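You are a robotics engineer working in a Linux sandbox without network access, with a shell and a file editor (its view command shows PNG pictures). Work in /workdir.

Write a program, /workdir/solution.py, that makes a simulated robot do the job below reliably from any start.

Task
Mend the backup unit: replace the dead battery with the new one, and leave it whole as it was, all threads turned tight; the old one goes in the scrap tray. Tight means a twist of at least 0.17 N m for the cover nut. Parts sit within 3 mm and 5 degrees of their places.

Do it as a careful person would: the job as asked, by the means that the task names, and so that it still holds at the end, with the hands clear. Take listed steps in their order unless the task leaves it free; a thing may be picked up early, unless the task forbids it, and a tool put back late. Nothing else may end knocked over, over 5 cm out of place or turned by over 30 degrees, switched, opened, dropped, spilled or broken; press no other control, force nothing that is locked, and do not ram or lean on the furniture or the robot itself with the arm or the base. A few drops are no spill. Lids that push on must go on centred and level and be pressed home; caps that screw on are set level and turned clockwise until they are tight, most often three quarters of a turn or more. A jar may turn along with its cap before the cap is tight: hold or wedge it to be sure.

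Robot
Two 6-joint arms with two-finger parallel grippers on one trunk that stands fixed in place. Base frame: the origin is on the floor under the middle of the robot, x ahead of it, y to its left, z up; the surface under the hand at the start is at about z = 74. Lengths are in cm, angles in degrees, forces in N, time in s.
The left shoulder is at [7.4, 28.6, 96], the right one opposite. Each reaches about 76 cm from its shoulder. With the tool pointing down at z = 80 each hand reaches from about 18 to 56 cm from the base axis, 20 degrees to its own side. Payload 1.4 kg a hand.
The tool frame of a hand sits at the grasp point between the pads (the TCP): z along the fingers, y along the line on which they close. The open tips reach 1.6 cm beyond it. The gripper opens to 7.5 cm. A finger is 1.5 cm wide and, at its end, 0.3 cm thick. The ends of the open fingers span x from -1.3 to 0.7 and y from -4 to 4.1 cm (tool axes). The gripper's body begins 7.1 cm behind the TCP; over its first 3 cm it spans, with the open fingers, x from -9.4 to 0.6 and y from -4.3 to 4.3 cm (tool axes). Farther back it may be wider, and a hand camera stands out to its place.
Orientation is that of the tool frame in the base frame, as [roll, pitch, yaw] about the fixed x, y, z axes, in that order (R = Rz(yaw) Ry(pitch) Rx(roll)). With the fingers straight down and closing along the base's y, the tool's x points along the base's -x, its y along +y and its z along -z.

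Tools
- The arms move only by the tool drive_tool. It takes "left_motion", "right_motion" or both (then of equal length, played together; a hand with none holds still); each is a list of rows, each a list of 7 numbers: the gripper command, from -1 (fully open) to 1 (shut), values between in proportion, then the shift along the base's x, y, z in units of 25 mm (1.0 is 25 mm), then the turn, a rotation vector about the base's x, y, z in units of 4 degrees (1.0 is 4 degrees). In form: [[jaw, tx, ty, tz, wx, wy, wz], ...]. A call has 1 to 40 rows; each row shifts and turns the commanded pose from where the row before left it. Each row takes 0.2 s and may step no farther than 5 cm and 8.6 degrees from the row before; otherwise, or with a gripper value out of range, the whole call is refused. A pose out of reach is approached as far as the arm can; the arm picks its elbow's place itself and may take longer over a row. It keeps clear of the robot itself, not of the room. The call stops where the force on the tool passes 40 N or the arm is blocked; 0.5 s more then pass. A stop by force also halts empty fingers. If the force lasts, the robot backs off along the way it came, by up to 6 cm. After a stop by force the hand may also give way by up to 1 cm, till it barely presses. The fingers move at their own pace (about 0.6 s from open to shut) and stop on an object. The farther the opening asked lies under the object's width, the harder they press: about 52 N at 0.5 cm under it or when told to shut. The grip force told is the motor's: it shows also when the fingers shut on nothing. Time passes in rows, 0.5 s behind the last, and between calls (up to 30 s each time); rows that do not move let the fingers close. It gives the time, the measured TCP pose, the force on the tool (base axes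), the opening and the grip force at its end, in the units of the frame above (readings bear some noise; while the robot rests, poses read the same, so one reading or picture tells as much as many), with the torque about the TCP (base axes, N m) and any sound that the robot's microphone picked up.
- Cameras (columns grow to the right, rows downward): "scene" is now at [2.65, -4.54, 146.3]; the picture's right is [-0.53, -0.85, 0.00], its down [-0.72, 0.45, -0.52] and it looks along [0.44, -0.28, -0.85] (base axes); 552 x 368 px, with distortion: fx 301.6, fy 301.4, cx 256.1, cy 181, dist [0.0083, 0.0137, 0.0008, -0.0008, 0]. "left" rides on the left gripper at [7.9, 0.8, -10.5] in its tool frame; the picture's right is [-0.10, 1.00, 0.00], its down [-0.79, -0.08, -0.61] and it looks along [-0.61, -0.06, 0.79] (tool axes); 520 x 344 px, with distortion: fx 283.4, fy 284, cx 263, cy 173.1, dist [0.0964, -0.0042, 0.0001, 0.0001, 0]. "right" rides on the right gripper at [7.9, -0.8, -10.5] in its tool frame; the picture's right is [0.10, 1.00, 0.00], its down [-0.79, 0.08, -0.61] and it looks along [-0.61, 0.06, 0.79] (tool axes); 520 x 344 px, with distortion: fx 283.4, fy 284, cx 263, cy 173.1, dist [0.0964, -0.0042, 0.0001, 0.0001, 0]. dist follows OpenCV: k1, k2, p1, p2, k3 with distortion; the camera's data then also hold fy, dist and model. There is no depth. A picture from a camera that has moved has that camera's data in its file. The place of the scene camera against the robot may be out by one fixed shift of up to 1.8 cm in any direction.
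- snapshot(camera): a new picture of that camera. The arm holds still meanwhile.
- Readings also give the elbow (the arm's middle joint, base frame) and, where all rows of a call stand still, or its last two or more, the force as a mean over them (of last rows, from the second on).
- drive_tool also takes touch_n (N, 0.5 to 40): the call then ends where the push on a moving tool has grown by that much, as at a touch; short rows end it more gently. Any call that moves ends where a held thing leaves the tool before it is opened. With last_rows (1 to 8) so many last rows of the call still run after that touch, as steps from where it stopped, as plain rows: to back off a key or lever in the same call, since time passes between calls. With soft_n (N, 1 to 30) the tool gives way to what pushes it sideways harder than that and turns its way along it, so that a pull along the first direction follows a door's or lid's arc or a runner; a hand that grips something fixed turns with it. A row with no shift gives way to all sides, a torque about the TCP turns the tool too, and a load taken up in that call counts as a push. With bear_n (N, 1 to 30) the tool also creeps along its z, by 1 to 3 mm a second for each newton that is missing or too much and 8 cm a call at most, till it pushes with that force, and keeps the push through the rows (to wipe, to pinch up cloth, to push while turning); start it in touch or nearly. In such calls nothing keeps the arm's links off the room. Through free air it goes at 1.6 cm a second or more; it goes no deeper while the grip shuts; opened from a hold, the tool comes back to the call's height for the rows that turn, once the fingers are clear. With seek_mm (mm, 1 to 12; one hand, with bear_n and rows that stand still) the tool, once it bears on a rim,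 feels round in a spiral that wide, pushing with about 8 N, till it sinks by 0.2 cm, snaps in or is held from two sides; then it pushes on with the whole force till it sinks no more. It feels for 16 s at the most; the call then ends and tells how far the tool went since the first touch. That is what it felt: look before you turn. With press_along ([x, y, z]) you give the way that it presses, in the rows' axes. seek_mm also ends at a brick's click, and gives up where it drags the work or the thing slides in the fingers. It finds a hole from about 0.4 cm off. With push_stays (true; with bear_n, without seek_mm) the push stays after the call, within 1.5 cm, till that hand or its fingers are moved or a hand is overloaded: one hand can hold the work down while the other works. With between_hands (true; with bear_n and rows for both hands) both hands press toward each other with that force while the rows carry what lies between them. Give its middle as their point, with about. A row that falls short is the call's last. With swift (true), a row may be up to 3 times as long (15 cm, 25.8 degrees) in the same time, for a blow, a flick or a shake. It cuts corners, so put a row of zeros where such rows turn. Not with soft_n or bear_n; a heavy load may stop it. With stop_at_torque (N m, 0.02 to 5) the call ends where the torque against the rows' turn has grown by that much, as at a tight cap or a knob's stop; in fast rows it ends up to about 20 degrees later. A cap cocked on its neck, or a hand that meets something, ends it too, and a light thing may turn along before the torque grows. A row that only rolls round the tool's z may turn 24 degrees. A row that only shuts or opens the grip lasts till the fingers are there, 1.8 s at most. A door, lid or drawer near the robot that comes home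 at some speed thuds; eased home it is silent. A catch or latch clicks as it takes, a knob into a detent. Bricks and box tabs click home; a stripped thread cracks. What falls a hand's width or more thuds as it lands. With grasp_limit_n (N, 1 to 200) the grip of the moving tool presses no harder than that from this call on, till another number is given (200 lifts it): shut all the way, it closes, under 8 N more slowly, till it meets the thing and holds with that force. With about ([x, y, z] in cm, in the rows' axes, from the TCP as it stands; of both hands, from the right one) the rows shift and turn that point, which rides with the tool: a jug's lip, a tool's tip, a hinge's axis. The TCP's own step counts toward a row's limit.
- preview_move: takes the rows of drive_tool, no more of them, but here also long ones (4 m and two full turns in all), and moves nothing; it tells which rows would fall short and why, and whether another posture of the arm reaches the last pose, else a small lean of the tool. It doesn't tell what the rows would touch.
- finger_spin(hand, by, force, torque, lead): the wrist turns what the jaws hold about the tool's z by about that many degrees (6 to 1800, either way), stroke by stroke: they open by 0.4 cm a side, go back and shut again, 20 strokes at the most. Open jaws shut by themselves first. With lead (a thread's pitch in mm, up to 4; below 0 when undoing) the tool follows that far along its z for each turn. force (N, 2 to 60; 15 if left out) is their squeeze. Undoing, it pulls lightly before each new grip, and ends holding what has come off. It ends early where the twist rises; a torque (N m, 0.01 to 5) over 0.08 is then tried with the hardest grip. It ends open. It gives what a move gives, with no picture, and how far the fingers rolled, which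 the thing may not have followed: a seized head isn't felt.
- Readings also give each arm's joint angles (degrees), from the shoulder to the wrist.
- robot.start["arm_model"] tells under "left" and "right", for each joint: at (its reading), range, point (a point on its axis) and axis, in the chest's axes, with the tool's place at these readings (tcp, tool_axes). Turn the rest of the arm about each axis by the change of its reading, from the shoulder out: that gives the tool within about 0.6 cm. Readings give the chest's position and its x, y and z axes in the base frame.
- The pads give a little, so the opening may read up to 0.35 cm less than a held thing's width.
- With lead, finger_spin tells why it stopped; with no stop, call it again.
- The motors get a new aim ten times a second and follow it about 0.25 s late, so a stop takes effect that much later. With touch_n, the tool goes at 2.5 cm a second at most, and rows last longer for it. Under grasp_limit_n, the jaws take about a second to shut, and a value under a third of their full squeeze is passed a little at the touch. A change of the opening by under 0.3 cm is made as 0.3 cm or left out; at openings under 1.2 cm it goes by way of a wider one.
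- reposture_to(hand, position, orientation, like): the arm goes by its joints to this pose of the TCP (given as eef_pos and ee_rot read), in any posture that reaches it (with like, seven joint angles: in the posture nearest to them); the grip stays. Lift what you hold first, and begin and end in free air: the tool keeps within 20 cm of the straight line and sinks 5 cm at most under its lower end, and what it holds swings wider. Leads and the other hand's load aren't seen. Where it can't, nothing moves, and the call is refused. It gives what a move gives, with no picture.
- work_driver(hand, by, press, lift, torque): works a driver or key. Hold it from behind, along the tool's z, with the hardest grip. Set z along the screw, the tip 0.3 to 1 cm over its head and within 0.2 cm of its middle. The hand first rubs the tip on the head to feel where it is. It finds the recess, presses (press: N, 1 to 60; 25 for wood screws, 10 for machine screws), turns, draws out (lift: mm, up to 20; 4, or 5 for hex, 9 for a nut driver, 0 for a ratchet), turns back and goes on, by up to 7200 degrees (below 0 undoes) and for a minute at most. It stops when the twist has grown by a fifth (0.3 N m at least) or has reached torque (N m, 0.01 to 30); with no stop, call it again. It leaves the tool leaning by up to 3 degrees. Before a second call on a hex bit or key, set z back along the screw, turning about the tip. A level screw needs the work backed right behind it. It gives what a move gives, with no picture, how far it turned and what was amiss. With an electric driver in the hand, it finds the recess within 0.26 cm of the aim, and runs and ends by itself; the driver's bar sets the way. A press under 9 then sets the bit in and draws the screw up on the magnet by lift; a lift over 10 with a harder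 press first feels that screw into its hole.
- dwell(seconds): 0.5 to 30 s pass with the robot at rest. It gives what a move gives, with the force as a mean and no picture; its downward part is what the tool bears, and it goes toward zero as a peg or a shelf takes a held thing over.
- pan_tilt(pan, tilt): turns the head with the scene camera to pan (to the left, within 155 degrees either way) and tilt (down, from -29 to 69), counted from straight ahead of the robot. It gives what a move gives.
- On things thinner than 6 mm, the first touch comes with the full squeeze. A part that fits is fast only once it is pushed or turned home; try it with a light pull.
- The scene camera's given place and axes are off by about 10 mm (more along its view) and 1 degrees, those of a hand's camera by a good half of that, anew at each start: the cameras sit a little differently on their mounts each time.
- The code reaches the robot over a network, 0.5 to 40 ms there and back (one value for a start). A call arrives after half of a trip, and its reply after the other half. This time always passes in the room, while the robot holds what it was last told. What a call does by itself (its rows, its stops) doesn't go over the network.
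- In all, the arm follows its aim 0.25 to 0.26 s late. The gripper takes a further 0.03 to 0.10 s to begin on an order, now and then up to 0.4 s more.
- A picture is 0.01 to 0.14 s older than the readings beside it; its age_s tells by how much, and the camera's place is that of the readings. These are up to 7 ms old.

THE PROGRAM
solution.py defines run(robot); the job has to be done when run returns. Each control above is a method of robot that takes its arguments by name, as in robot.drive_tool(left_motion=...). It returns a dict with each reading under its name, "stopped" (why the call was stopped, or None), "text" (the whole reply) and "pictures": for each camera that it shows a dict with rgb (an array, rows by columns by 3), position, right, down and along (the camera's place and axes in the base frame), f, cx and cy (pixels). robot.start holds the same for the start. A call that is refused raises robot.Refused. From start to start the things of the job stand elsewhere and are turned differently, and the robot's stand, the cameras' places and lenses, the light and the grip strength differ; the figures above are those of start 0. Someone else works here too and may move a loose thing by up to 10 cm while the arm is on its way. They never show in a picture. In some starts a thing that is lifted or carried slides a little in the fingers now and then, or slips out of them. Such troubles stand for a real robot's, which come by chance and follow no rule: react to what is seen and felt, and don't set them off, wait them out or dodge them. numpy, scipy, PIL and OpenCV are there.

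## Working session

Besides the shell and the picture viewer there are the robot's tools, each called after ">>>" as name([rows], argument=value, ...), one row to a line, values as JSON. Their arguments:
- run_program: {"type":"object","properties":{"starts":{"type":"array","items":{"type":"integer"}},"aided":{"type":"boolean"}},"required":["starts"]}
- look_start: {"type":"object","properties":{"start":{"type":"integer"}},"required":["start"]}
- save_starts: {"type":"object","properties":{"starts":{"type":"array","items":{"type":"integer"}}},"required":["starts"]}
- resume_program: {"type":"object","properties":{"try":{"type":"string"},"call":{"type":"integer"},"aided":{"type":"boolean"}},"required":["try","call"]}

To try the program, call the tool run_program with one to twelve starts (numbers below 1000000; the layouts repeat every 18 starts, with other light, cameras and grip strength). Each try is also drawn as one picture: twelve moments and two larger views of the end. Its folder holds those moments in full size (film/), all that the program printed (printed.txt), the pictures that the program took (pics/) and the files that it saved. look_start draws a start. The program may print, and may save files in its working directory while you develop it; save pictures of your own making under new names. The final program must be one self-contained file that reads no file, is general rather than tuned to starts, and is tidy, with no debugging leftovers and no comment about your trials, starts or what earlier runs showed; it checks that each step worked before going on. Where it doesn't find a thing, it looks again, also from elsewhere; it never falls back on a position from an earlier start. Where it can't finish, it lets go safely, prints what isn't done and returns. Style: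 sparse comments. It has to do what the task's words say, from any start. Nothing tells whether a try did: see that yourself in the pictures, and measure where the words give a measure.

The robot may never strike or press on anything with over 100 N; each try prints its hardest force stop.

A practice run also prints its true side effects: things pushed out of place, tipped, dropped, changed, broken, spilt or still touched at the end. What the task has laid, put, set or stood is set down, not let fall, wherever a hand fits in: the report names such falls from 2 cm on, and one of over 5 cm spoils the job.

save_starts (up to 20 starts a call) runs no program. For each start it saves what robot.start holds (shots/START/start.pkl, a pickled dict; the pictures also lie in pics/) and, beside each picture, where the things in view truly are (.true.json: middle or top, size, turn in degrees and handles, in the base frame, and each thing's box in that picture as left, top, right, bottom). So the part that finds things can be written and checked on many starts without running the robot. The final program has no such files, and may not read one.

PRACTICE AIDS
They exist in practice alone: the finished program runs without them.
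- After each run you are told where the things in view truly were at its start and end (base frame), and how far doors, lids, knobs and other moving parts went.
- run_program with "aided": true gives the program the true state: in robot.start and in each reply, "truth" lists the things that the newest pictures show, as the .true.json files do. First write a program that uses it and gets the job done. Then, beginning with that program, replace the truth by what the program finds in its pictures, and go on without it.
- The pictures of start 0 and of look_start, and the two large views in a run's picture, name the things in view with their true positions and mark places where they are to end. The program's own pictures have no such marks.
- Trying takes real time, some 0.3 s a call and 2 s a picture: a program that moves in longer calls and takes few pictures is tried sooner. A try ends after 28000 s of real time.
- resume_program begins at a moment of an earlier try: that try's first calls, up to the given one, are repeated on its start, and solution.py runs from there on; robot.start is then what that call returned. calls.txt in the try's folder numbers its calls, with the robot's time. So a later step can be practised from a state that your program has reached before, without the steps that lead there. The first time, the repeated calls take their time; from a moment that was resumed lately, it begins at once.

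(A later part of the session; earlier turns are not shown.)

```bash
cd /workdir; cat src/h_bench.py
```

```text
# ---------------------------------------------------------------- moving about the bench and looking

HOME = np.array([-55.0, -5, 92, 75, 90, 0])


class Bench:
    """What is known of the things, and how the arms move among them and look at them."""

    def __init__(self, robot):
        self.link = Link(robot)
        self.arms = [Arm(self.link, name) for name in ('left', 'right')]
        self.case, self.tray = Thing('backup unit', CASE), Thing('scrap tray', TRAY)
        self.nuts = [make_nut(f'{side} nut', stud) for side, stud in zip(('left', 'right'), STUDS)]
        self.cover, self.bar, self.bridge = make_cover(), make_bar(), make_bridge()
        self.dead, self.new = make_battery('dead battery', DEAD), make_battery('new battery', NEW)
        for part in (*self.nuts, self.cover, self.bar, self.bridge, self.dead):
            part.inside = True
        self.things = [self.case, self.tray, *self.nuts, self.cover, self.bar, self.bridge, self.dead, self.new]
        self.bare, self.clutter = heights([]) > 0, heights([])
        self.head_error = np.zeros(3)

    def lying(self, *without):
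        without += tuple(arm.load for arm in self.arms)
        return [thing for thing in self.things if thing.T is not None and thing not in without]

    def placed(self, *without):
        return [(thing.shape, thing.T) for thing in self.lying(*without)]

    def terrain(self, *without, claims=()):
        return Terrain(self.bare, self.clutter, self.placed(*without), claims)

    def obstacles(self):
        return grown(np.maximum(heights(self.placed()), self.clutter), 2)

    def note(self, thing, T):
        """Takes a measured pose as the thing's, set level on what carries it."""
        if thing is self.case or thing.inside:
            U = T @ inv(thing.seat)
            self.case.T = standing(*apply(U, [0, 0, 6])[:2], yaw_of(U))
            for part in self.things:
                if part.inside:
                    part.T = self.case.T @ part.seat
        else:
            thing.T = raised(levelled(T @ inv(thing.rest)), 0.4 * (thing is self.dead)) @ thing.rest

    def shape_of(self, thing):
        """The thing's shape; for the unit, with what can be seen of the parts in it."""
        if thing is not self.case:
            return thing.shape
        shape = SHELL if self.cover.inside else CASE
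        for part in self.nuts if self.cover.inside else self.things:
            if part.inside:
                shape = shape.plus(part.shape, part.seat[:3, 3])
        return shape

    def travel(self, arm, q):
        """Goes up as far as needed, across and down to the joint angles q."""
        layer, points, u = self.obstacles(), arm.points(), np.linspace(0, 1, 30)[:, None]
        for _ in range(3):
            out, back = rising(arm.side, arm.q), rising(arm.side, q)
            for i, j in sorted(itertools.product(range(len(out)), repeat=2), key=lambda k: k[0] + k[1] + 0.1 * max(k)):
                if clearance(layer, fk(arm.side, out[i] + u * (back[j] - out[i])), points).min() > 2.5:
                    break
            else:
                raise Trouble(f'the {arm.name} arm has no free way')
            arrived = arm.follow(paced(arm.side, [*out[:i + 1], *back[j::-1]]))
            log('travel', arm.name, i, j, q.round(), 'miss', arm.q - q)  #DEV
            self.check_load(arm)
            if arrived:
                return
        raise Trouble(f'the {arm.name} arm is held up')

    def check_load(self, arm):
        thing = arm.load
        if thing and arm.width < 0.5:
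            thing.T = levelled(arm.T @ inv(arm.hold.T)) @ thing.rest
            arm.load, arm.weight = None, 0.0
            raise Elsewhere(thing)

    def withdraw(self, *arms):
        for arm in arms:
            if np.abs(arm.q - HOME).max() > 8:
                self.travel(arm, HOME)

    def swing(self, arm, T):
        if arm.room(T) < 1:
            raise Trouble(f'the {arm.name} arm does not reach')
        self.withdraw(*(other for other in self.arms if other is not arm))
        self.travel(arm, ik(arm.side, T))

    def viewpoints(self, arm, point, distance, count):
        """Tool poses, as unlike as may be, from which the hand's camera shows the point."""
        yaw, lean, d = combos(np.arange(-180, 180, 15), np.arange(-20, 51, 10), distance + np.arange(0, 30, 3))
        R = down(yaw, lean)
        T = pose(R, point - d[:, None] * (R @ [-0.25, 0, 0.97]))
        q = ik(arm.side, T)
        good = (slack(q) > 10) & (q[:, 0] < 50) & (q[:, 0] > -110) & (norm(T[:, :2, 3] - shoulder(arm.side)[:2]) > 18)
        good[good] = clearance(self.obstacles(), T[good], arm.points()) > 4
        if not good.any():
            return []
        good &= d <= d[good].min() + 7
        T, q = T[good], q[good] * [1, 1, 1, 1, 1, 0.6]
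        chosen = [np.argmin(d[good] + np.abs(lean[good] - 10) / 5 + np.abs(q[:, 4:] - [90, 0]).sum(1) / 8)]
        while len(chosen) < min(count, len(q)):
            chosen.append(norm(q[:, None] - q[chosen]).min(1).argmax())
        return list(T[chosen])

    def nearest(self, point):
        return sorted(self.arms, key=lambda arm: norm(point[:2] - shoulder(arm.side)[:2]))

    def glance(self, pan=None):
        """A picture of the scene camera, with the arms in it marked."""
        if pan is not None:
            self.link.call('pan_tilt', pan=float(pan), tilt=55.0)
        view = View(self.link.call('snapshot', camera='scene')['pictures']['scene'])
        view.camera[:3, 3] -= self.head_error
        view.hide(solid for arm in self.arms for solid in arm.links())
        keep_view(view, 'scene', self.link.readings)  #DEV
        return view

    def loads(self):
        return [(arm.load.shape, arm.T @ inv(arm.hold.T)) for arm in self.arms if arm.load]

    def see(self, thing, view):
        """Measures a thing near its known pose. Gives the pose as the arm that looks must take it."""
        if thing.inside:
            return self.see(self.case, view) @ thing.seat
        shape, others = self.shape_of(thing), self.loads()
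        others += [(t.shape, t.T) for t in self.lying(thing) if not (t.inside and thing is self.case)]
        frame = pose(p=apply(thing.T, shape.blocks().mean((0, 1))))
        for spread in ((0.4, 0.4, 0.2, 0.6, 0.6, 1.5), (1.5, 1.5, 0.3, 0.8, 0.8, 5)):
            match = view.track(shape, thing.T, spread, others, frame)
            likeness = view.likeness(shape, match.T, others)
            log('see', thing.name, spread[0], 'fit', match.fit, match.count, 'like', likeness, gap(thing.T, match.T), 'err', error(thing.name, match.T, thing.shape))  #DEV
            keep_track(view, self, 'see', thing, thing.T, spread, others, frame, match)  #DEV
            if match.fit > (0.6 if spread[0] < 1 else 0.45) and match.count > 25 and likeness > 0.4:
                self.note(thing, match.T)
                return match.T
        raise Elsewhere(thing)

    def spot(self, thing, view, centre, radius):
        """Searches a picture for a thing that lies on the table."""
        avoid = [t.T[:3, 3] for t in self.lying(thing) if not t.inside and t is not self.tray]
        yaws = [0] if thing.shape is NUT else range(0, 360, 8)
        T, score = view.search(self.shape_of(thing), centre, radius, thing.rest, yaws, avoid)
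        log('spot', thing.name, score, T is not None and (T[:3, 3], yaw_of(T).round()), 'err', T is not None and error(thing.name, T, thing.shape))  #DEV
        if score > 0.5:
            self.note(thing, T)
        return score > 0.5

    def inspect(self, thing, arms=None):
        """Goes to measure a thing from near by."""
        for arm in arms or self.nearest(thing.T[:3, 3]):
            for T in self.viewpoints(arm, thing.T[:3, 3] + 3 * UP, 12, 1):
                self.swing(arm, T)
                return self.see(thing, arm.look())
        raise Trouble(f'no hand can look at the {thing.name}')

    def find(self, thing, centres, radius):
        """Searches round the centres, from the head and then from the hands."""
        if thing.shape is not NUT:
            self.withdraw(*self.arms)
            if self.spot(thing, self.glance(bearing(centres[0])), centres[0], radius):
                return
        for k, centre in itertools.product(range(3), centres):
            for arm in sorted(self.nearest(centre), key=lambda arm: arm.load is not None)[:1 + k]:
                for T in self.viewpoints(arm, np.r_[centre[:2], TABLE], 22, 3)[k:k + 1]:
                    self.swing(arm, T)
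                    if self.spot(thing, arm.look(), centre, radius):
                        return
        raise Trouble(f'the {thing.name} is not found')

    def persist(self, action, *arguments):
        """Does something, trying again after a setback and looking for what has been moved."""
        for tries_left in range(5, -1, -1):
            try:
                return action(*arguments)
            except Trouble as trouble:
                log('TROUBLE', trouble)  #DEV
                if not tries_left:
                    raise
                if isinstance(trouble, Elsewhere):
                    self.find(trouble.thing, [trouble.thing.T[:3, 3]], 15)

    def calibrate(self, arm, first):
        """Finds the errors of the arm's joint readings from pictures of the closed unit."""
        middle, seen = pose(p=COVER_TOP * UP), []
        known = np.r_[self.case.T[:2, 3], yaw_of(self.case.T)]

        def misfit(x):
            misses = [untwist(inv(standing(*x[6:]) @ middle) @ fk(arm.side, raw + x[:6]) @ T @ middle) for raw, T in seen]
            misses = (misses / np.repeat([0.15, 0.4], 3)).ravel()
            # The errors turn the hand by degrees, but shift the fingertips little.
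            tips = np.mean([gap(fk(arm.side, raw), fk(arm.side, raw + x[:6]))[:3] for raw, _ in seen], 0)
            return np.r_[misses / (1 + misses ** 2 / 4) ** 0.25, x[:6] / 3, tips / 0.15, (x[6:] - known) / (10 if first else 0.3)]

        for T in self.viewpoints(arm, apply(self.case.T, COVER_TOP * UP), 7, 9):
            self.swing(arm, T)
            view = arm.look()
            spread = (0.6, 0.6, 0.3, 1, 1, 1.5) if seen else (1.5, 1.5, 0.4, 3, 3, 3)
            match = view.track(CLOSED, self.case.T, spread, frame=pose(p=arm.T[:3, 3]))
            log('calibration view', match.fit, gap(self.case.T, match.T))  #DEV
            keep_track(view, self, 'cal', self.case, self.case.T, spread, [], pose(p=arm.T[:3, 3]), match)  #DEV
            if match.fit > 0.7:
                seen.append((arm.raw, inv(arm.T) @ view.track(CLOSED, match.T, (0.3, 0.3, 0.3, 2, 2, 2)).T))
                x = least_squares(misfit, np.r_[arm.offset, known]).x
                arm.offset = x[:6]
                if first:
                    self.note(self.case, standing(*x[6:]))
                log('offset', x, 'rms', np.sqrt((misfit(x)[:-12].reshape(-1, 6) ** 2).mean(0)), 'err', error('backup unit', standing(*x[6:]), CASE))  #DEV
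            if len(seen) == (6 if first else 4):
                break
        if first and len(seen) < 3:
            raise Elsewhere(self.case)

    def survey(self):
        pan = self.link.readings['head pan, tilt'][0]
        before = self.glance(pan)
        for arm in self.arms:
            arm.find_mount()
            arm.restart()
            self.travel(arm, HOME)
            arm.find_mount()
            arm.grip(7.5)
        view = self.glance().filled(before)
        ahead = rz(pan) @ [55, 0, 0]
        if not self.spot(self.case, view, ahead, 40):
            self.find(self.case, [rz(pan + turn) @ [50, 0, 0] for turn in (25, 0, -25, 50, -50)], 25)
        seen_from_head = self.case.T
        missing = [t for t in (self.new, self.tray) if not self.spot(t, view, (ahead + self.case.T[:3, 3]) / 2, 55)]
        self.bare, self.clutter = bare_ground(view, self.placed())
        for thing in missing:
            self.find(thing, self.hiding_places(view), 20)
        for arm in self.nearest(self.case.T[:3, 3]):
            self.persist(self.calibrate, arm, not any(a.offset.any() for a in self.arms))
        self.head_error = seen_from_head[:3, 3] - self.case.T[:3, 3]
        log('head error', self.head_error)  #DEV
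        view.camera[:3, 3] -= self.head_error
        for thing in (self.tray, self.new):
            if thing not in missing:
                thing.T = pose(p=-self.head_error) @ thing.T
            self.persist(self.inspect, thing)
        self.bare, self.clutter = bare_ground(view, self.placed())

    def hiding_places(self, view):
        """Points near the known things round which the head has seen no bare table, nearest first."""
        points = np.transpose(combos(np.arange(0, 76, 15.0), np.arange(-75, 76, 15.0), [TABLE]))
        known = np.array([thing.T[:3, 3] for thing in self.lying()])
        far = norm(points[:, None] - known).min(1) + 30 * view.shows(view.project(apply(inv(view.camera), points)))
        return points[np.argsort(far + 30 * self.bare[cells(points)])[:8]]
```

```bash
cd /workdir; cat src/i_job.py; cat dev/hooks.py
```

```text
# ---------------------------------------------------------------- handling the parts

SEARCH = [(0, 0)] * 3 + [r * rz(137.5 * k)[:2, 0] for k, r in enumerate(0.07 * np.sqrt(np.arange(2, 18)))]


class Job(Bench):
    def holder(self, thing):
        return next((arm for arm in self.arms if arm.load is thing), None)

    def gauge(self, arm, view):
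        """Measures how the load lies in the hand."""
        self.check_load(arm)
        thing, supposed = arm.load, arm.T @ inv(arm.hold.T)
        spread = (0.25, 0.06, 0.25, 0.7, 2.5, 1)
        match = view.track(thing.shape, supposed, spread, self.placed(), arm.T)
        log('gauge', thing.name, 'fit', match.fit, match.count, 'in tool', untwist(inv(arm.T) @ match.T @ arm.hold.T), 'width', arm.width)  #DEV
        keep_track(view, self, 'gauge', thing, supposed, spread, self.placed(), arm.T, match)  #DEV
        if match.fit > 0.4:
            arm.hold.T = inv(match.T) @ arm.T

    def reach(self, thing, arm, grip):
        """Brings the open fingers round the thing; gives its measured pose."""
        arm.grip(grip.opening)
        self.swing(arm, raised(thing.T @ grip.T, HOVER))
        seen = self.see(thing, arm.look())
        if thing.shape is NUT and not thing.inside:
            seen = pose(arm.T[:3, :3] @ grip.T[:3, :3].T, seen[:3, 3])
        T = seen @ grip.T
        if min(arm.room(T), arm.room(raised(T, HOVER))) < 1:
            raise Trouble(f'the {thing.name} is out of reach')
        if norm(gap(arm.T, T)[:2]) > 0.3:
            arm.line(raised(T, HOVER - 0.5))
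        arm.line(T, step=1)
        for _ in range(2):
            if 0.15 < norm(gap(arm.T, T)[:3]) < 0.6:
                arm.nudge(T)
        log('reach', thing.name, gap(arm.T, T))  #DEV
        if norm(gap(arm.T, T)[:3]) > 0.6:
            arm.line(raised(T, HOVER))
            raise Trouble(f'the fingers are held off the {thing.name}')
        return seen

    def close(self, thing, arm, grip, force=200):
        arm.grip(0, grasp_limit_n=force)
        if abs(arm.width - grip.width) > 0.4:
            log('bad width', arm.width)  #DEV
            arm.grip(grip.opening)
            arm.line(raised(arm.T, HOVER))
            raise Trouble(f'the {thing.name} was missed')

    def take(self, thing, arm, grip):
        seen = self.reach(thing, arm, grip)
        self.close(thing, arm, grip)
        self.lift(thing, arm, grip, seen)

    def lift(self, thing, arm, grip, seen):
        height = thing.lift if thing.inside else HOVER
        arm.load, arm.hold, arm.weight, thing.inside = thing, copy.copy(grip), thing.weight, False
        above = raised(seen @ grip.T, height)
        arm.line(above, step=0.8, free=False)
        log('lift', thing.name, gap(arm.T, above), arm.reading('contact_force'))  #DEV
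        self.gauge(arm, arm.look())

    def let_go(self, arm, height):
        thing, grip = arm.load, arm.hold
        thing.T, thing.claims = arm.T @ inv(grip.T), []
        arm.load, arm.weight = None, 0.0
        arm.relax()
        arm.grip(grip.opening)
        arm.line(raised(arm.T, height), step=1)

    def put(self, arm, target, on=None):
        """Sets the load down at the target, which rides on the thing `on` if there is one."""
        thing = arm.load
        self.swing(arm, raised(target @ arm.hold.T, HOVER))
        view = arm.look()
        self.gauge(arm, view)
        if on:
            place = inv(on.T) @ target
            self.see(on, view)
            target = on.T @ place
        T = target @ arm.hold.T
        if min(arm.room(T), arm.room(raised(T, HOVER))) < 0.5:
            raise Trouble(f'the place for the {thing.name} is out of reach')
        arm.line(raised(T, 0.7), step=1)
        for depth in np.arange(0.2, 3, 0.6):
            arm.line(raised(T, -depth), step=0.3, push=2 + thing.weight / 2)
            log('put', thing.name, depth, gap(T, arm.T), arm.reading('contact_force'))  #DEV
            if arm.T[2, 3] > T[2, 3] - depth:
                break
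        self.check_load(arm)
        self.let_go(arm, HOVER)
        self.note(thing, thing.T)
        self.see(thing, arm.look())

    def insert(self, arm, turn=0.0):
        """Brings the load into its guides in the unit; gives the pose of its seat."""
        thing, spin = arm.load, pose(rz(turn))
        self.swing(arm, raised(self.case.T @ thing.seat @ spin @ arm.hold.T, thing.lift))
        seat = self.case.T @ thing.seat @ spin
        point = inv(arm.hold.T)[:3, 3]

        def over(height, shift=(0, 0)):
            return pose(p=[*shift, height]) @ seat @ arm.hold.T

        def offset():
            return gap(seat, arm.T @ inv(arm.hold.T))

        def entered():
            return offset()[2] < thing.entry - 0.35

        drift = np.zeros(2)
        for k, shift in enumerate(SEARCH):
            for height in (None, 0.7) if k == 0 else (0.7,) if k % 3 == 0 else ():
                if height:
                    arm.line(over(thing.entry + height), step=1)
                view = arm.look()
                self.gauge(arm, view)
                if thing is not self.cover:
                    seat = self.see(self.case, view) @ thing.seat @ spin
                if min(arm.room(over(0)), arm.room(over(thing.entry + 1))) < 0.5:
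                    raise Trouble(f'the seat of the {thing.name} is out of reach')
            arm.line(over(thing.entry + 0.7, shift))
            for _ in range(4):
                arm.nudge(over(thing.entry + 0.35, shift), point)
                if norm(offset()[:2] - shift) < 0.05:
                    break
            log('above', thing.name, k, shift, offset())  #DEV
            arm.line(over(thing.entry - 0.5, shift - drift), step=0.25, push=1)
            log('landed', offset(), arm.reading('contact_force'))  #DEV
            if not entered():
                drift += 0.7 * (offset()[:2] - shift)
                ring = [r * rz(60 * i)[:2, 0] for i, r in enumerate([*np.linspace(0.05, 0.25, 12), 0.15, 0])]
                arm.follow(ik(arm.side, np.array([over(thing.entry - 0.4, shift + s) for s in ring])), push=1)
                log('rubbed', offset(), arm.reading('contact_force'))  #DEV
            self.check_load(arm)
            if entered():
                return pose(p=[*offset()[:2], 0]) @ seat
        arm.line(over(thing.lift))
        raise Trouble(f'the {thing.name} does not go in')

    def fit(self, arm):
        thing = arm.load
        seat = self.insert(arm)
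        T = seat @ arm.hold.T
        arm.line(raised(T, 0.2), step=0.4, push=1)
        for push in (3, 6, 11) if thing is self.bridge else (3, 6):
            arm.line(T, push=push + thing.weight / 2)
            log('press', thing.name, push, gap(T, arm.T), arm.reading('contact_force'))  #DEV
        self.check_load(arm)
        if arm.T[2, 3] > T[2, 3] + 0.3:
            arm.line(raised(T, thing.lift), step=1, free=False)
            raise Trouble(f'the {thing.name} does not go home')
        self.let_go(arm, HOVER)
        thing.inside = True
        self.note(self.case, self.case.T)
        self.check_seat(thing, arm.look())

    def check_seat(self, thing, view):
        seat = self.see(self.case, view) @ thing.seat
        match = view.track(thing.shape, seat, (0.3, 0.3, 0.3, 3, 3, 3), self.placed(thing))
        log('seat', thing.name, match.fit, untwist(inv(seat) @ match.T))  #DEV
        keep_track(view, self, 'seat', thing, seat, (0.3, 0.3, 0.3, 3, 3, 3), self.placed(thing), seat, match)  #DEV

    def plan(self, thing, goal, without=()):
        """A route to the goal: the unit, the tray or, with None, a spot on the table."""
        arm = self.holder(thing)
        claims = [claim for other in self.things if other is not thing for claim in other.claims]
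        for kept_free in (claims, []):
            terrain = self.terrain(thing, *without, claims=kept_free)
            if goal is self.case:
                goals, costs = (self.case.T @ thing.seat)[None], np.zeros(1)
            elif goal is self.tray:
                goals, costs = tray_spots(self.tray.T)
            else:
                goals, costs = terrain.spots(thing)
                costs = costs + norm(goals[:, :2, 3] - self.case.T[:2, 3]) / 30
            seated = goal is self.case and Terrain(self.bare, self.clutter, [(CASE, self.case.T)] + [
                (t.shape, t.T) for t in self.lying(thing, self.case) if not t.inside or thing is not self.new])
            route = plan_route(self.arms, terrain, thing, goals, costs, seated, goal is not None, arm and (arm, arm.hold))
            log('route', thing.name, show_route(route))  #DEV
            if route or not claims:
                break
        return route

    def carry(self, thing, leg, goal):
        if not self.holder(thing):
            self.take(thing, leg.arm, leg.grip)
        if leg.final and goal is self.case:
            self.fit(leg.arm)
        else:
            self.put(leg.arm, leg.target, goal if leg.final else None)

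    def move(self, thing, goal=None):
        for _ in range(6):
            route = self.plan(thing, goal)
            if route:
                self.carry(thing, route[0], goal)
                if route[0].final:
                    return
            elif thing is self.new and not self.holder(thing):
                self.drag()
            else:
                break
        raise Trouble(f'there is no way to move the {thing.name}')

    def drag(self):
        sweep = plan_drag(self.arms, self.terrain(), self.terrain(self.new), self.new)
        if not sweep:
            raise Trouble('the new battery is out of reach')
        arm, start, end, after = sweep
        log('drag', arm.name, start[:3, 3], end[:3, 3], ik(arm.side, start).round(), 'expect', after[:2, 3], yaw_of(after))  #DEV
        arm.grip(0)
        self.swing(arm, raised(start, HOVER))
        arm.line(start, step=1)
        arm.line(end, step=0.4, free=False)
        log('dragged', gap(end, arm.T))  #DEV
        arm.line(raised(pose(p=0.15 * gap(end, start)[:3]) @ end, HOVER), step=1)
        arm.grip(7.5)
        self.new.T = after
        self.inspect(self.new, [arm])

    def prepare(self):
        """Brings the new battery within one carry of the unit, and keeps room for the big moves."""
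        removed = (*self.nuts, self.cover, self.bar, self.bridge)
        for _ in range(10):
            route = self.plan(self.new, self.case)
            if self.holder(self.new) and len(route) < 2:
                self.move(self.new)
            elif len(route) > 1:
                self.carry(self.new, route[0], self.case)
            elif route := route or self.plan(self.new, self.case, removed):
                break
            else:
                self.drag()
        else:
            raise Trouble('the new battery is out of reach')
        self.new.claims = [leg.claim(self.new) for leg in route]
        for thing, goal, without in ((self.dead, self.tray, removed), (self.cover, None, self.nuts)):
            thing.claims = [leg.claim(thing) for leg in self.plan(thing, goal, without)]

    def unscrew(self, nut):
        if nut.inside:
            ways = itertools.product(self.arms, nut.grips)
            stroke = plan_stroke(ways, self.terrain(nut), nut, nut.T)
            arm, grip, low, high = stroke.arm, stroke.grip, stroke.low, stroke.high
            log('stroke', arm.name, grip.lean, low, high)  #DEV
            axis = self.reach(nut, arm, grip.turned(low))
            for k in range(1, 60):
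                self.close(nut, arm, grip, 40)
                start = arm.T[2, 3]
                arm.follow(stroke.path(axis, low, high, 12), push=-2.5, swift=True)
                end = axis @ pose(rz(high)) @ grip.T
                log('undo', k, gap(end, arm.T), arm.reading('contact_force'), arm.reading('torque'), arm.width)  #DEV
                if arm.T[2, 3] > start + 0.3 or k * (high - low) > 5 * 360:
                    arm.line(raised(end, 1), step=0.4, push=-1.5)
                    log('pull', gap(end, arm.T), arm.reading('contact_force'))  #DEV
                    if arm.T[2, 3] > end[2, 3] + 0.7:
                        break
                arm.relax()
                arm.grip(grip.opening)
                axis = raised(axis, PITCH * (high - low) / 360 * (k * (high - low) < 7 * 360))
                arm.follow(stroke.path(axis, high, low, 20), swift=True)
                log('back', gap(axis @ pose(rz(low)) @ grip.T, arm.T))  #DEV
            else:
                arm.line(raised(arm.T, HOVER))
                raise Trouble(f'the {nut.name} does not come off')
            self.lift(nut, arm, grip, axis @ pose(rz(high)))
        if self.holder(nut):
            self.move(nut)

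    def screw(self, nut):
        terrain, seat = self.terrain(nut), self.case.T @ nut.seat
        arm, yaws = self.holder(nut), np.arange(0, 360, 15)
        ways = [(arm, arm.hold)] if arm else list(itertools.product(self.arms, nut.grips))
        if not arm and not nut.inside:
            efforts = {way: terrain.effort(way[0], nut.T @ pose(rz(yaws)) @ way[1].T, way[1].opening, HOVER) for way in ways}
            ways = [way for way in ways if efforts[way].min() < np.inf]
        stroke = plan_stroke(ways, terrain, nut, seat)
        arm, grip, low, high = stroke.arm, stroke.grip, stroke.low, stroke.high
        log('stroke', arm.name, grip.lean, low, high)  #DEV
        if nut.inside:
            axis = self.reach(nut, arm, grip.turned(high))
        else:
            if not arm.load:
                nut.T = nut.T @ pose(rz(yaws[efforts[arm, grip].argmin()]))
                self.take(nut, arm, grip)
            axis = raised(self.insert(arm, high) @ pose(rz(-high)), 0.5)
            arm.load, arm.weight, nut.inside = None, 0.0, True
            self.note(self.case, self.case.T)
        for k in range(1, 60):
            self.close(nut, arm, grip, 30)
            through = arm.follow(stroke.path(axis, high, low, 12), push=2.5, swift=True, stop_at_torque=0.3)
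            log('do', k, through, gap(axis @ pose(rz(low)) @ grip.T, arm.T), arm.reading('contact_force'), arm.reading('torque'), arm.width)  #DEV
            yaw = low + (yaw_of(inv(axis) @ arm.T @ inv(grip.T)) - low + 30) % 360 - 30
            tight = abs(arm.reading('torque')[2]) > 0.3 or not through
            arm.relax()
            arm.grip(grip.opening)
            if tight:
                break
            axis = raised(axis, -PITCH * (high - low) / 360 * (k * (high - low) < 6.5 * 360))
            arm.follow(stroke.path(axis, yaw, high, 20), swift=True)
        arm.line(raised(arm.T, HOVER), step=1)
        self.check_seat(nut, arm.look())

    def steps(self):
        return [('find the things', self.survey),
                ('bring the new battery within reach', self.prepare),
                *((f'take off the {nut.name}', self.unscrew, nut) for nut in self.nuts),
                *((f'take off the {part.name}', self.move, part) for part in (self.cover, self.bar, self.bridge)),
                ('put the dead battery in the scrap tray', self.move, self.dead, self.tray),
                *((f'fit the {part.name}', self.move, part, self.case)
                  for part in (self.new, self.bridge, self.bar, self.cover)),
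                *((f'tighten the {nut.name}', self.screw, nut) for nut in self.nuts),
                ('clear the hands', self.withdraw, *self.arms)]


def run(robot):
    job = Job(robot)
    steps = job.steps()
    first = restore(job, globals())  #DEV
    for i, (_, *step) in enumerate(steps):
        if i < first: continue  #DEV
        checkpoint(job, i, _)  #DEV
        try:
            job.persist(*step)
        except (Trouble, robot.Refused) as trouble:
            print(f'Stopped: {trouble}. Not done: ' + '; '.join(name for name, *_ in steps[i:]) + '.')
            return
    print('The battery is replaced and the unit is closed.')
import pickle, os, time, glob, numpy as np, cv2
np.set_printoptions(precision=2, suppress=True, linewidth=200)
DEV=dict(n=0, calls=0, clock=0, truth=[], f=None, t0=time.process_time())
def log(*a):
    if DEV['f'] is None: DEV['f']=open('log.txt','a')
    print('%d %.0f'%(DEV['calls'],DEV['clock']), *[('%.2f'%x if isinstance(x,(float,np.floating)) else x) for x in a], file=DEV['f'], flush=True)
def keep(name, obj):
    with open(name+'.pkl','ab') as f: pickle.dump(obj,f)
def note_call(r):
    DEV['calls']+=1; DEV['clock']=r.get('clock',DEV['clock']); DEV['truth']=r.get('truth',DEV['truth'])
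def keep_view(v, cam, r, **k):
    v.n=DEV['n']; v.cam=cam
    pickle.dump(dict(cam=cam,pic=v.picture,camera=v.camera,hidden=np.packbits(v.hidden),truth=DEV['truth'],r={a:b for a,b in r.items() if a not in('pictures','truth','text','arm_model')},**k),open('snap%03d.pkl'%DEV['n'],'wb'))
    log('snap',DEV['n'],cam); DEV['n']+=1
def keep_marks(v):
    if hasattr(v,'n') and hasattr(v,'marks'): pickle.dump(v.marks,open('marks%03d.pkl'%v.n,'wb'))
NAMES={'backup unit':'backup unit case','left nut':'cover nut','right nut':'cover nut','cover':'backup unit cover'}
def error(name,T,shape):
    best=None
    for t in DEV['truth'] or []:
        if t['name']==NAMES.get(name,name):
            P=shape.blocks().reshape(-1,3); c=(P.min(0)+P.max(0))/2
            if name=='backup unit': c[2]=4.95
            if 'top' in t: c[2]=.4
            d=np.r_[T[:3,:3]@c+T[:3,3]-t.get('centre',t.get('top')),(np.degrees(np.arctan2(T[1,0],T[0,0]))-t['yaw']+180)%360-180]
            if best is None or np.abs(d[:3]).sum()<np.abs(best[:3]).sum(): best=d
    return best
def show_route(route):
    return ' ; '.join('%s x%.1f yaw%.0f lean%.0f ->(%.0f,%.0f,%.0f) c%.1f'%(l.arm.name[0],l.grip.T[0,3],np.degrees(np.arctan2(-l.grip.T[0,1],l.grip.T[1,1])),l.grip.lean,*l.target[:2,3],np.degrees(np.arctan2(l.target[1,0],l.target[0,0])),l.cost) for l in route) or 'NONE'
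def state(job):
    s={k:v for k,v in job.__dict__.items() if isinstance(v,(np.ndarray,float,int))}
    s['_arms']=[{k:v for k,v in a.__dict__.items() if k not in('link','load','hold')} for a in job.arms]
    s['_things']=[{k:getattr(t,k) for k in('T','inside','claims')} for t in job.things]
    return s
def checkpoint(job,i,name):
    log('=== STEP',i,name,'cpu %.0f'%(time.process_time()-DEV['t0']))
    r=job.link.readings
    pickle.dump((i,r['clock'],r['left_eef_pos'],r['right_eef_pos'],state(job),DEV['calls']),open('ck_%02d.pkl'%i,'wb'))
def load_state(job,s):
    s=dict(s)
    for a,d in zip(job.arms,s.pop('_arms')): a.__dict__.update(d)
    for t,d in zip(job.things,s.pop('_things')): t.__dict__.update(d)
    job.__dict__.update(s)
def restore(job,g):
    r=job.link.readings
    if r['clock']<1: return 0
    for f in sorted(glob.glob('/workdir/runs/*/ck_*.pkl'),reverse=True):
        i,c,l,rr,s,n=pickle.load(open(f,'rb'))
        if abs(c-r['clock'])<.15 and np.abs(np.r_[l,rr]-np.r_[r['left_eef_pos'],r['right_eef_pos']]).max()<.1:
            load_state(job,s); DEV['calls']=n; log('restored',f); return i
    raise RuntimeError('no checkpoint')
def keep_track(view,job,kind,thing,T,spread,others,frame,match):
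    keep_marks(view)
    names={id(t.shape):t.name for t in job.things}
    keep('tracks',dict(n=view.n,kind=kind,thing=thing.name,inside=[t.name for t in job.things if t.inside],T=T,spread=spread,others=[(names[id(s)],U) for s,U in others],frame=frame,out=match.T,fit=match.fit))
```

>>> run_program(starts=[4,10,12,1], aided=true)

```text
start 4: the program ran to its end; ended at 913 s after 529 calls; force stops 0; side effects: none; picture: runs/026_start4/film.png
truly, at the start (base frame, cm): backup unit case middle [41.5, 34.4, 78.9], turned -62.0 degrees; new battery middle [56.4, 0.7, 76.8], turned -168.0 degrees; backup unit cover middle [41.5, 34.4, 81.5], turned -62.0 degrees; cover nut middle [35.4, 39.4, 83.6], turned -62.0 degrees; cover nut middle [42.0, 26.6, 83.6], turned -62.0 degrees; scrap tray top [40.5, -16.5, 74.4], turned -88.0 degrees; scrap tray middle [40.5, -16.5, 75.7], turned -88.0 degrees; folded orange t-shirt middle [50.7, -47.7, 76.9], turned -89.0 degrees; folded orange t-shirt middle [52.5, -48.4, 74.9], turned -91.0 degrees
truly, at the end (base frame, cm): backup unit case middle [41.4, 34.4, 78.9], turned -62.0 degrees; backup unit cover middle [41.3, 34.4, 81.5], turned -62.0 degrees; cover nut middle [35.3, 39.3, 83.6], turned 45.0 degrees; cover nut middle [42.1, 26.6, 83.6], turned 104.0 degrees; dead battery middle [39.3, -16.7, 77.2], turned -28.0 degrees; folded orange t-shirt middle [50.7, -47.7, 76.9], turned -89.0 degrees; folded orange t-shirt middle [52.5, -48.4, 74.9], turned -91.0 degrees
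The battery is replaced and the unit is closed.

start 10: the program ran to its end; ended at 770 s after 483 calls; force stops 0; side effects: none; picture: runs/026_start10/film.png
truly, at the start (base frame, cm): backup unit case middle [53.8, 20.4, 78.9], turned -148.0 degrees; new battery middle [59.6, 0.3, 76.8], turned -72.0 degrees; backup unit cover middle [53.8, 20.4, 81.5], turned -148.0 degrees; cover nut middle [58.3, 26.8, 83.6], turned -148.0 degrees; cover nut middle [46.1, 19.2, 83.6], turned -148.0 degrees; scrap tray top [42.3, -15.9, 74.4], turned -84.0 degrees; scrap tray middle [42.3, -15.9, 75.7], turned -84.0 degrees
truly, at the end (base frame, cm): backup unit case middle [54.0, 20.6, 78.9], turned -150.0 degrees; backup unit cover middle [53.9, 20.6, 81.5], turned -149.0 degrees; cover nut middle [75.0, 38.1, 74.8], turned -117.0 degrees; cover nut middle [40.4, 29.0, 74.8], turned 16.0 degrees; dead battery middle [38.4, -16.6, 77.2], turned 96.0 degrees; backup unit leaflet middle [84.8, 6.9, 87.3], turned -94.0 degrees; folded orange t-shirt middle [50.7, -42.7, 76.9], turned -89.0 degrees; folded orange t-shirt middle [52.5, -43.4, 74.9], turned -91.0 degrees
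Stopped: the backup unit is not where it was. Not done: tighten the left nut; tighten the right nut; clear the hands.

start 12: the program ran to its end; ended at 636 s after 348 calls; force stops 0; side effects: ups dead is still touched; picture: runs/026_start12/film.png
truly, at the start (base frame, cm): backup unit case middle [48.0, 23.2, 78.9], turned -36.0 degrees; new battery middle [59.6, -4.9, 76.8], turned -94.0 degrees; backup unit cover middle [48.0, 23.2, 81.5], turned -36.0 degrees; cover nut middle [40.3, 25.0, 83.6], turned -36.0 degrees; cover nut middle [52.0, 16.5, 83.6], turned -36.0 degrees; scrap tray top [50.7, -20.4, 74.4], turned -96.0 degrees; scrap tray middle [50.7, -20.4, 75.7], turned -96.0 degrees
truly, at the end (base frame, cm): backup unit case middle [48.0, 23.2, 78.9], turned -36.0 degrees; new battery middle [42.0, -1.2, 76.8], turned -75.0 degrees; backup unit cover middle [56.7, 41.3, 77.5], turned -29.0 degrees; contact bridge middle [62.2, 10.6, 75.0], turned -74.0 degrees; cover nut middle [36.0, 36.4, 74.8], turned 124.0 degrees; cover nut middle [38.8, 48.7, 74.8], turned 31.0 degrees; dead battery middle [48.2, -16.6, 79.6], turned -31.0 degrees; scrap tray middle [50.6, -19.2, 75.7], turned -101.0 degrees; folded orange t-shirt middle [50.7, -47.7, 76.9], turned -89.0 degrees; folded orange t-shirt middle [52.5, -48.4, 74.9], turned -91.0 degrees; backup unit leaflet middle [83.3, 1.1, 87.3], turned -96.0 degrees; orange t-shirt middle [82.7, -43.4, 78.8], its own corners (two of the hem, then the upper outer ends) [[73.3, -44.2, 74.8], [83.7, -41.4, 74.6], [74.7, -56.3, 75.6], [75.8, -37.4, 74.5]], the middle of its top edge [93.8, -46.6, 74.8], 12% lying open; washing basket middle [83.5, -45.6, 78.2], turned -90.0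 degrees
Stopped: the scrap tray is not where it was. Not done: put the dead battery in the scrap tray; fit the new battery; fit the contact bridge; fit the clamp bar; fit the cover; tighten the left nut; tighten the right nut; clear the hands.

start 1: the program ran to its end; ended at 259 s after 125 calls; force stops 0; side effects: none; picture: runs/026_start1/film.png
truly, at the start (base frame, cm): backup unit case middle [49.9, 37.2, 78.9], turned -91.0 degrees; new battery middle [58.3, 1.0, 76.8], turned -102.0 degrees; backup unit cover middle [49.9, 37.2, 81.5], turned -91.0 degrees; cover nut middle [47.0, 44.4, 83.6], turned -91.0 degrees; cover nut middle [46.7, 30.0, 83.6], turned -91.0 degrees; scrap tray top [50.8, -18.9, 74.4], turned -72.0 degrees; scrap tray middle [50.8, -18.9, 75.7], turned -72.0 degrees; folded orange t-shirt middle [50.7, -47.7, 76.9], turned -89.0 degrees; folded orange t-shirt middle [52.5, -48.4, 74.9], turned -91.0 degrees
truly, at the end (base frame, cm): backup unit case middle [49.9, 37.2, 78.9], turned -91.0 degrees; new battery middle [62.9, -2.5, 76.8], turned -94.0 degrees; backup unit cover middle [49.9, 37.2, 81.5], turned -91.0 degrees; cover nut middle [47.0, 44.4, 83.6], turned -91.0 degrees; cover nut middle [46.7, 30.0, 83.6], turned -91.0 degrees; scrap tray top [50.8, -18.9, 74.4], turned -72.0 degrees; scrap tray middle [50.8, -18.9, 75.7], turned -72.0 degrees; backup unit leaflet middle [80.8, 0.7, 87.3], turned -95.0 degrees; folded orange t-shirt middle [50.7, -47.7, 76.9], turned -89.0 degrees; folded orange t-shirt middle [52.5, -48.4, 74.9], turned -91.0 degrees
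Stopped: the new battery is not where it was. Not done: bring the new battery within reach; take off the left nut; take off the right nut; take off the cover; take off the clamp bar; take off the contact bridge; put the dead battery in the scrap tray; fit the new battery; fit the contact bridge; fit the clamp bar; fit the cover; tighten the left nut; tighten the right nut; clear the hands.
```

```bash
cd /workdir/runs; cut -c1-210 026_start1/log.txt | grep -v snap | tail -70
```

```text
56 110 see new battery 1.50 fit 0.75 386 like 0.79 [  0.7    2.6   -0.11   0.17   0.41 -29.79] err [-0.2  -0.75 -0.12  1.18]
56 110 route new battery NONE
56 110 route new battery NONE
56 110 drag left [69.42 11.96 78.4 ] [66.29  5.45 78.4 ] [ 14.  64.  70. -10.  96.  49.] expect [62.   1.1] -114.38
58 114 travel left 0 1 [14. 60. 70. -5. 96. 49.] miss [ 0.15 -0.42  0.96 -0.03 -0.33  0.03]
60 120 dragged [ 0.78  0.6   0.77  0.14 -1.86  1.36]
63 125 travel left 1 1 [27. 48. 67. 35. 88. -3.] miss [ 0.   -0.42 -0.43  0.66 -0.53 -0.03]
64 125 see new battery 0.40 fit 0.91 390 like 0.79 [ 1.14  0.01  0.04 -0.72  0.47  3.36] err [-0.33 -0.66  0.03 -0.02]
64 125 route new battery NONE
64 125 route new battery NONE
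64 125 drag left [63.54  8.46 78.4 ] [59.88  2.24 78.4 ] [19. 56. 82. -8. 95. 49.] expect [63.14 -2.61] -71.55
66 130 travel left 0 1 [19. 52. 81. -2. 95. 49.] miss [ 0.12  0.52  0.11 -0.19  0.2  -0.12]
68 135 dragged [ 0.57  0.42  0.34  0.32 -0.91  1.12]
71 140 travel left 0 0 [30. 57. 52. 42. 90. -0.] miss [-0.04 -0.26  0.73 -0.25 -0.19 -0.11]
72 140 see new battery 0.40 fit 0.22 413 like 0.44 [-0.22 -0.62 -0.1  -0.04  0.07  0.38] err [ 0.01 -0.73 -0.11 22.84]
72 140 see new battery 1.50 fit 0.86 413 like 0.80 [ -0.67  -0.64   0.14  -0.46   0.05 -22.18] err [-0.44 -0.73  0.13  0.27]
72 140 route new battery NONE
72 140 route new battery NONE
72 140 drag right [ 60.65 -10.01  78.4 ] [57.02 -3.76 78.4 ] [18. 53. 81.  6. 94. 49.] expect [61.98 -1.57] -142.28
74 147 travel left 0 0 [-55.  -5.  92.  75.  90.   0.] miss [-0.56 -0.57 -0.64  0.34  0.5   0.21]
75 152 travel right 0 1 [18. 49. 79. 12. 94. 49.] miss [-0.11  0.09  0.39  0.24  0.21 -0.15]
77 157 dragged [-0.28 -0.17 -0.73 -0.46  0.8   0.23]
80 163 travel right 1 0 [26. 48. 68. 34. 88. -3.] miss [ 0.    0.09 -0.26 -0.14 -0.05 -0.01]
81 163 see new battery 0.40 fit 0.11 230 like 0.04 [-0.05 -0.11 -0.04 -0.11  0.05 -0.7 ] err [ -0.97   0.83  -0.05 -48.98]
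81 163 see new battery 1.50 fit 0.20 412 like 0.39 [ 0.99 -1.01 -0.11 -0.32  0.32 16.29] err [  0.08  -0.06  -0.12 -31.99]
81 163 TROUBLE the new battery is not where it was
82 168 travel right 0 0 [-55.  -5.  92.  75.  90.   0.] miss [-0.02 -0.86  0.45 -0.46 -0.05 -0.04]
84 169 spot new battery 0.70 (array([61.86, -2.98, 73.68]), np.float64(-95.0)) err [-1.02 -0.48 -0.33 -0.64]
84 169 route new battery NONE
84 169 route new battery NONE
84 169 drag right [60.   -9.69 78.4 ] [56.31 -3.48 78.4 ] [18. 52. 83.  5. 94. 49.] expect [61.29 -1.39] -143.33
86 176 travel right 0 1 [18. 48. 81. 11. 94. 49.] miss [-0.05  0.2   0.65 -0.13 -0.04 -0.03]
88 181 dragged [-0.24 -0.08 -0.8  -0.16  0.58  0.06]
91 187 travel right 2 0 [27. 46. 70. 33. 88. -3.] miss [-0.17 -0.1   0.38 -0.38 -0.07  0.14]
92 187 see new battery 0.40 fit 0.23 231 like 0.11 [-1.09  0.82 -0.15 -0.04 -0.05  2.99] err [ -2.71   1.94  -0.16 -46.35]
92 187 see new battery 1.50 fit 0.19 410 like 0.39 [ 1.76 -1.18 -0.05  0.04  0.17 16.32] err [  0.15  -0.07  -0.06 -33.01]
92 187 TROUBLE the new battery is not where it was
93 192 travel right 0 0 [-55.  -5.  92.  75.  90.   0.] miss [ 0.01 -1.29  0.94 -0.34 -0.13 -0.26]
95 193 spot new battery 0.70 (array([61.82, -2.96, 73.73]), np.float64(-94.0)) err [-1.06 -0.46 -0.28 -0.44]
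95 193 route new battery NONE
95 193 route new battery NONE
95 193 drag right [59.97 -9.68 78.4 ] [56.28 -3.48 78.4 ] [18. 52. 83.  4. 94. 49.] expect [61.25 -1.36] -143.11
97 200 travel right 0 1 [18. 48. 82. 11. 94. 49.] miss [ 0.21  0.27 -0.32 -0.19  0.16  0.16]
99 205 dragged [-0.19 -0.11 -0.83 -0.42  0.86  0.19]
102 211 travel right 1 0 [27. 46. 71. 33. 88. -3.] miss [-0.21 -0.17  0.82 -0.7  -0.08  0.02]
103 211 see new battery 0.40 fit 0.24 230 like 0.11 [-1.1   0.8  -0.14  0.   -0.05  2.65] err [ -2.75   1.95  -0.15 -46.46]
103 211 see new battery 1.50 fit 0.19 409 like 0.33 [ 1.24 -1.4  -0.01 -0.11 -0.07 13.71] err [ -0.41  -0.25  -0.02 -35.4 ]
103 211 TROUBLE the new battery is not where it was
104 216 travel right 0 0 [-55.  -5.  92.  75.  90.   0.] miss [ 0.35 -0.66 -0.3  -0.07  0.13  0.05]
106 217 spot new battery 0.70 (array([61.79, -2.98, 73.73]), np.float64(-94.0)) err [-1.09 -0.47 -0.28 -0.06]
106 217 route new battery NONE
106 217 route new battery NONE
106 217 drag right [59.97 -9.72 78.4 ] [56.28 -3.5  78.4 ] [18. 52. 83.  4. 94. 49.] expect [61.24 -1.35] -142.70
108 224 travel right 0 1 [18. 48. 82. 11. 94. 49.] miss [ 0.    0.62 -0.44  0.33 -0.44 -0.07]
110 229 dragged [-0.12 -0.28 -0.57 -0.46  0.17 -0.12]
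113 234 travel right 1 0 [27. 46. 71. 33. 88. -3.] miss [-0.23  0.17  0.03 -0.13 -0.4  -0.05]
114 234 see new battery 0.40 fit 0.22 231 like 0.11 [-1.04  0.82 -0.15  0.03 -0.15  2.74] err [ -2.71   1.98  -0.16 -45.96]
114 234 see new battery 1.50 fit 0.20 411 like 0.40 [ 2.04 -1.12 -0.24 -0.41  0.28 16.59] err [  0.39   0.05  -0.26 -32.11]
114 234 TROUBLE the new battery is not where it was
115 239 travel right 0 0 [-55.  -5.  92.  75.  90.   0.] miss [ 0.03 -0.99  0.44 -0.13  0.48  0.08]
117 240 spot new battery 0.70 (array([61.81, -2.98, 73.75]), np.float64(-95.0)) err [-1.08 -0.47 -0.26 -0.65]
117 240 route new battery NONE
117 240 route new battery NONE
117 240 drag right [59.94 -9.69 78.4 ] [56.25 -3.48 78.4 ] [18. 52. 83.  4. 94. 49.] expect [61.23 -1.38] -143.35
119 248 travel right 0 1 [18. 48. 82. 11. 94. 49.] miss [ 0.26  0.25  0.49 -0.44 -0.   -0.23]
121 253 dragged [-0.13 -0.07 -0.72 -0.18  0.73  0.09]
124 259 travel right 2 0 [27. 46. 71. 33. 88. -3.] miss [-0.12  0.13 -0.33  0.25  0.19  0.01]
125 259 see new battery 0.40 fit 0.22 234 like 0.12 [-1.13  0.71 -0.13 -0.03 -0.12  2.86] err [ -2.81   1.83  -0.14 -46.49]
125 259 see new battery 1.50 fit 0.19 410 like 0.39 [ 1.86 -1.14 -0.02 -0.01  0.06 16.45] err [  0.18  -0.02  -0.03 -32.9 ]
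125 259 TROUBLE the new battery is not where it was
```

```bash
cd /workdir; cat tmp/mv.py; cat tmp/z.py; cat tmp/ed.py; grep -n -E "TROUBLE|STEP|SHORT|STOPPED" runs/026_start{4,10,12}/log.txt | cut -c1-170
```

```text
import sys,glob; sys.path.insert(0,'/workdir/dev')
from sol import *
def many(f):
    o=[]; f=open(f,'rb')
    while True:
        try: o.append(pickle.load(f))
        except EOFError: return o
def snap(a):
    r,s,i=map(int,a.split(':')); e=pickle.load(open(f'/workdir/runs/{r:03d}_start{s}/snap{i:03d}.pkl','rb'))
    v=View(e['pic']); v.camera=e['camera']; v.hidden=np.unpackbits(e['hidden'])[:v.hidden.size].reshape(v.hidden.shape)>0; v.e=e
    m=f'/workdir/runs/{r:03d}_start{s}/marks{i:03d}.pkl'
    if os.path.exists(m): v.marks=pickle.load(open(m,'rb'))
    return v
def image(v,sc=1,flip=True,label='',gam=.7):
    im=(255*(v.picture['rgb'][:,:,::-1]/255.)**gam).astype('u1'); im=cv2.resize(im,None,fx=sc,fy=sc,interpolation=cv2.INTER_CUBIC)
    for uv,g in getattr(v,'marks',[]):
        for p,k in zip(uv,g): cv2.circle(im,tuple(np.round((p+.5)*sc-.5).astype(int)),1 if sc>1.4 else 0,(0,255,0) if k else (0,0,255),-1)
    if flip and v.e['cam']!='scene': im=im[::-1,::-1]
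    im=np.ascontiguousarray(cv2.resize(im,(int(520*sc),int(344*sc)))); cv2.putText(im,label,(5,16),0,.5,(0,255,255),1); return im
def sheet(ims,cols):
    while len(ims)%cols: ims.append(ims[0]*0)
    cv2.imwrite('/workdir/tmp/a.png',np.vstack([np.hstack(ims[i:i+cols]) for i in range(0,len(ims),cols)]))
if __name__=='__main__':
    sheet([image(snap(a),float(sys.argv[2]),label=a) for a in sys.argv[3:]],int(sys.argv[1]))
from mv import *
def crop(a,x,y,w,h,sc,marks=True,gam=.55):
    v=snap(a) if isinstance(a,str) else a
    if marks and hasattr(v,'marks'): v.marks=v.marks[-1:] if marks is True else [v.marks[marks-1]]
    else: v.marks=[]
    im=image(v,sc,gam=gam); return im[int(y*sc):int((y+h)*sc),int(x*sc):int((x+w)*sc)]
if __name__=='__main__':
    sheet([crop('24:8:51',180,110,170,230,3.6),crop('24:8:16',165,110,170,230,3.6),crop('24:8:44',175,110,170,230,3.6)],3)
    a=cv2.imread('/workdir/tmp/a.png')
    sheet([crop('24:8:40',140,140,255,130,3.6),crop('24:8:59',135,150,255,130,3.6,1)],2)
    b=cv2.imread('/workdir/tmp/a.png'); w=min(a.shape[1],b.shape[1])
    cv2.imwrite('/workdir/tmp/a.png',np.vstack([a[:,:w],b[:,:w]]))
def sub(f,a,b,n=1):
    f='/workdir/src/'+f if not f.startswith('/') else f
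    s=open(f).read(); assert s.count(a)>=1,(f,a); assert n!=1 or s.count(a)==1,('many',f,a); open(f,'w').write(s.replace(a,b))
def cut(f,a,b,new):
    """replace from the start of a up to (not including) b"""
    f='/workdir/src/'+f
    s=open(f).read(); assert s.count(a)==1,(f,a,s.count(a)); i=s.index(a); j=s.index(b,i+len(a)) if b else len(s); open(f,'w').write(s[:i]+new+s[j:])
runs/026_start4/log.txt:1:0 0 === STEP 0 find the things cpu 0
runs/026_start4/log.txt:58:41 75 === STEP 1 bring the new battery within reach cpu 11
runs/026_start4/log.txt:77:59 107 === STEP 2 take off the left nut cpu 16
runs/026_start4/log.txt:118:129 256 === STEP 3 take off the right nut cpu 17
runs/026_start4/log.txt:158:198 399 === STEP 4 take off the cover cpu 18
runs/026_start4/log.txt:173:215 422 === STEP 5 take off the clamp bar cpu 19
runs/026_start4/log.txt:188:232 445 === STEP 6 take off the contact bridge cpu 20
runs/026_start4/log.txt:203:250 466 === STEP 7 put the dead battery in the scrap tray cpu 21
runs/026_start4/log.txt:220:268 491 === STEP 8 fit the new battery cpu 22
runs/026_start4/log.txt:243:294 518 === STEP 9 fit the contact bridge cpu 24
runs/026_start4/log.txt:267:321 547 === STEP 10 fit the clamp bar cpu 25
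runs/026_start4/log.txt:291:346 575 === STEP 11 fit the cover cpu 27
runs/026_start4/log.txt:312:370 602 === STEP 12 tighten the left nut cpu 29
runs/026_start4/log.txt:352:453 765 STOPPED stopped in row 11 (left hand): the torque grew by the amount asked; the commanded pose is now the measured one
runs/026_start4/log.txt:357:457 769 === STEP 13 tighten the right nut cpu 31
runs/026_start4/log.txt:385:524 906 STOPPED stopped in row 8 (left hand): the torque grew by the amount asked; the commanded pose is now the measured one
runs/026_start4/log.txt:390:528 910 === STEP 14 clear the hands cpu 32
runs/026_start10/log.txt:1:0 0 === STEP 0 find the things cpu 0
runs/026_start10/log.txt:62:43 78 === STEP 1 bring the new battery within reach cpu 12
runs/026_start10/log.txt:67:43 78 === STEP 2 take off the left nut cpu 15
runs/026_start10/log.txt:115:134 246 === STEP 3 take off the right nut cpu 16
runs/026_start10/log.txt:155:204 390 === STEP 4 take off the cover cpu 17
runs/026_start10/log.txt:170:220 411 === STEP 5 take off the clamp bar cpu 18
runs/026_start10/log.txt:185:236 432 === STEP 6 take off the contact bridge cpu 19
runs/026_start10/log.txt:201:252 455 === STEP 7 put the dead battery in the scrap tray cpu 20
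runs/026_start10/log.txt:218:270 479 === STEP 8 fit the new battery cpu 21
runs/026_start10/log.txt:255:315 541 === STEP 9 fit the contact bridge cpu 25
runs/026_start10/log.txt:280:343 571 === STEP 10 fit the clamp bar cpu 27
runs/026_start10/log.txt:286:348 577 TROUBLE the fingers are held off the clamp bar
runs/026_start10/log.txt:309:372 602 === STEP 11 fit the cover cpu 29
runs/026_start10/log.txt:330:395 627 === STEP 12 tighten the left nut cpu 31
runs/026_start10/log.txt:344:404 641 TROUBLE the backup unit is not where it was
runs/026_start10/log.txt:375:462 736 TROUBLE the left arm does not reach
runs/026_start10/log.txt:381:465 738 TROUBLE the backup unit is not where it was
runs/026_start10/log.txt:390:471 749 TROUBLE the backup unit is not where it was
runs/026_start10/log.txt:399:477 760 TROUBLE the backup unit is not where it was
runs/026_start10/log.txt:408:483 770 TROUBLE the backup unit is not where it was
runs/026_start12/log.txt:1:0 0 === STEP 0 find the things cpu 0
runs/026_start12/log.txt:61:42 73 === STEP 1 bring the new battery within reach cpu 12
runs/026_start12/log.txt:71:50 89 TROUBLE the new battery is not where it was
runs/026_start12/log.txt:101:78 136 === STEP 2 take off the left nut cpu 21
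runs/026_start12/log.txt:142:150 289 === STEP 3 take off the right nut cpu 22
runs/026_start12/log.txt:147:153 297 TROUBLE the right nut is out of reach
runs/026_start12/log.txt:153:159 302 TROUBLE the fingers are held off the right nut
runs/026_start12/log.txt:159:164 307 TROUBLE the fingers are held off the right nut
runs/026_start12/log.txt:210:260 477 === STEP 4 take off the cover cpu 23
runs/026_start12/log.txt:225:276 496 === STEP 5 take off the clamp bar cpu 24
runs/026_start12/log.txt:240:294 515 === STEP 6 take off the contact bridge cpu 25
runs/026_start12/log.txt:256:311 536 === STEP 7 put the dead battery in the scrap tray cpu 26
runs/026_start12/log.txt:270:323 554 TROUBLE the scrap tray is not where it was
runs/026_start12/log.txt:280:328 570 TROUBLE the scrap tray is not where it was
runs/026_start12/log.txt:290:333 587 TROUBLE the scrap tray is not where it was
runs/026_start12/log.txt:300:338 603 TROUBLE the scrap tray is not where it was
runs/026_start12/log.txt:310:343 619 TROUBLE the scrap tray is not where it was
runs/026_start12/log.txt:320:348 636 TROUBLE the scrap tray is not where it was
```

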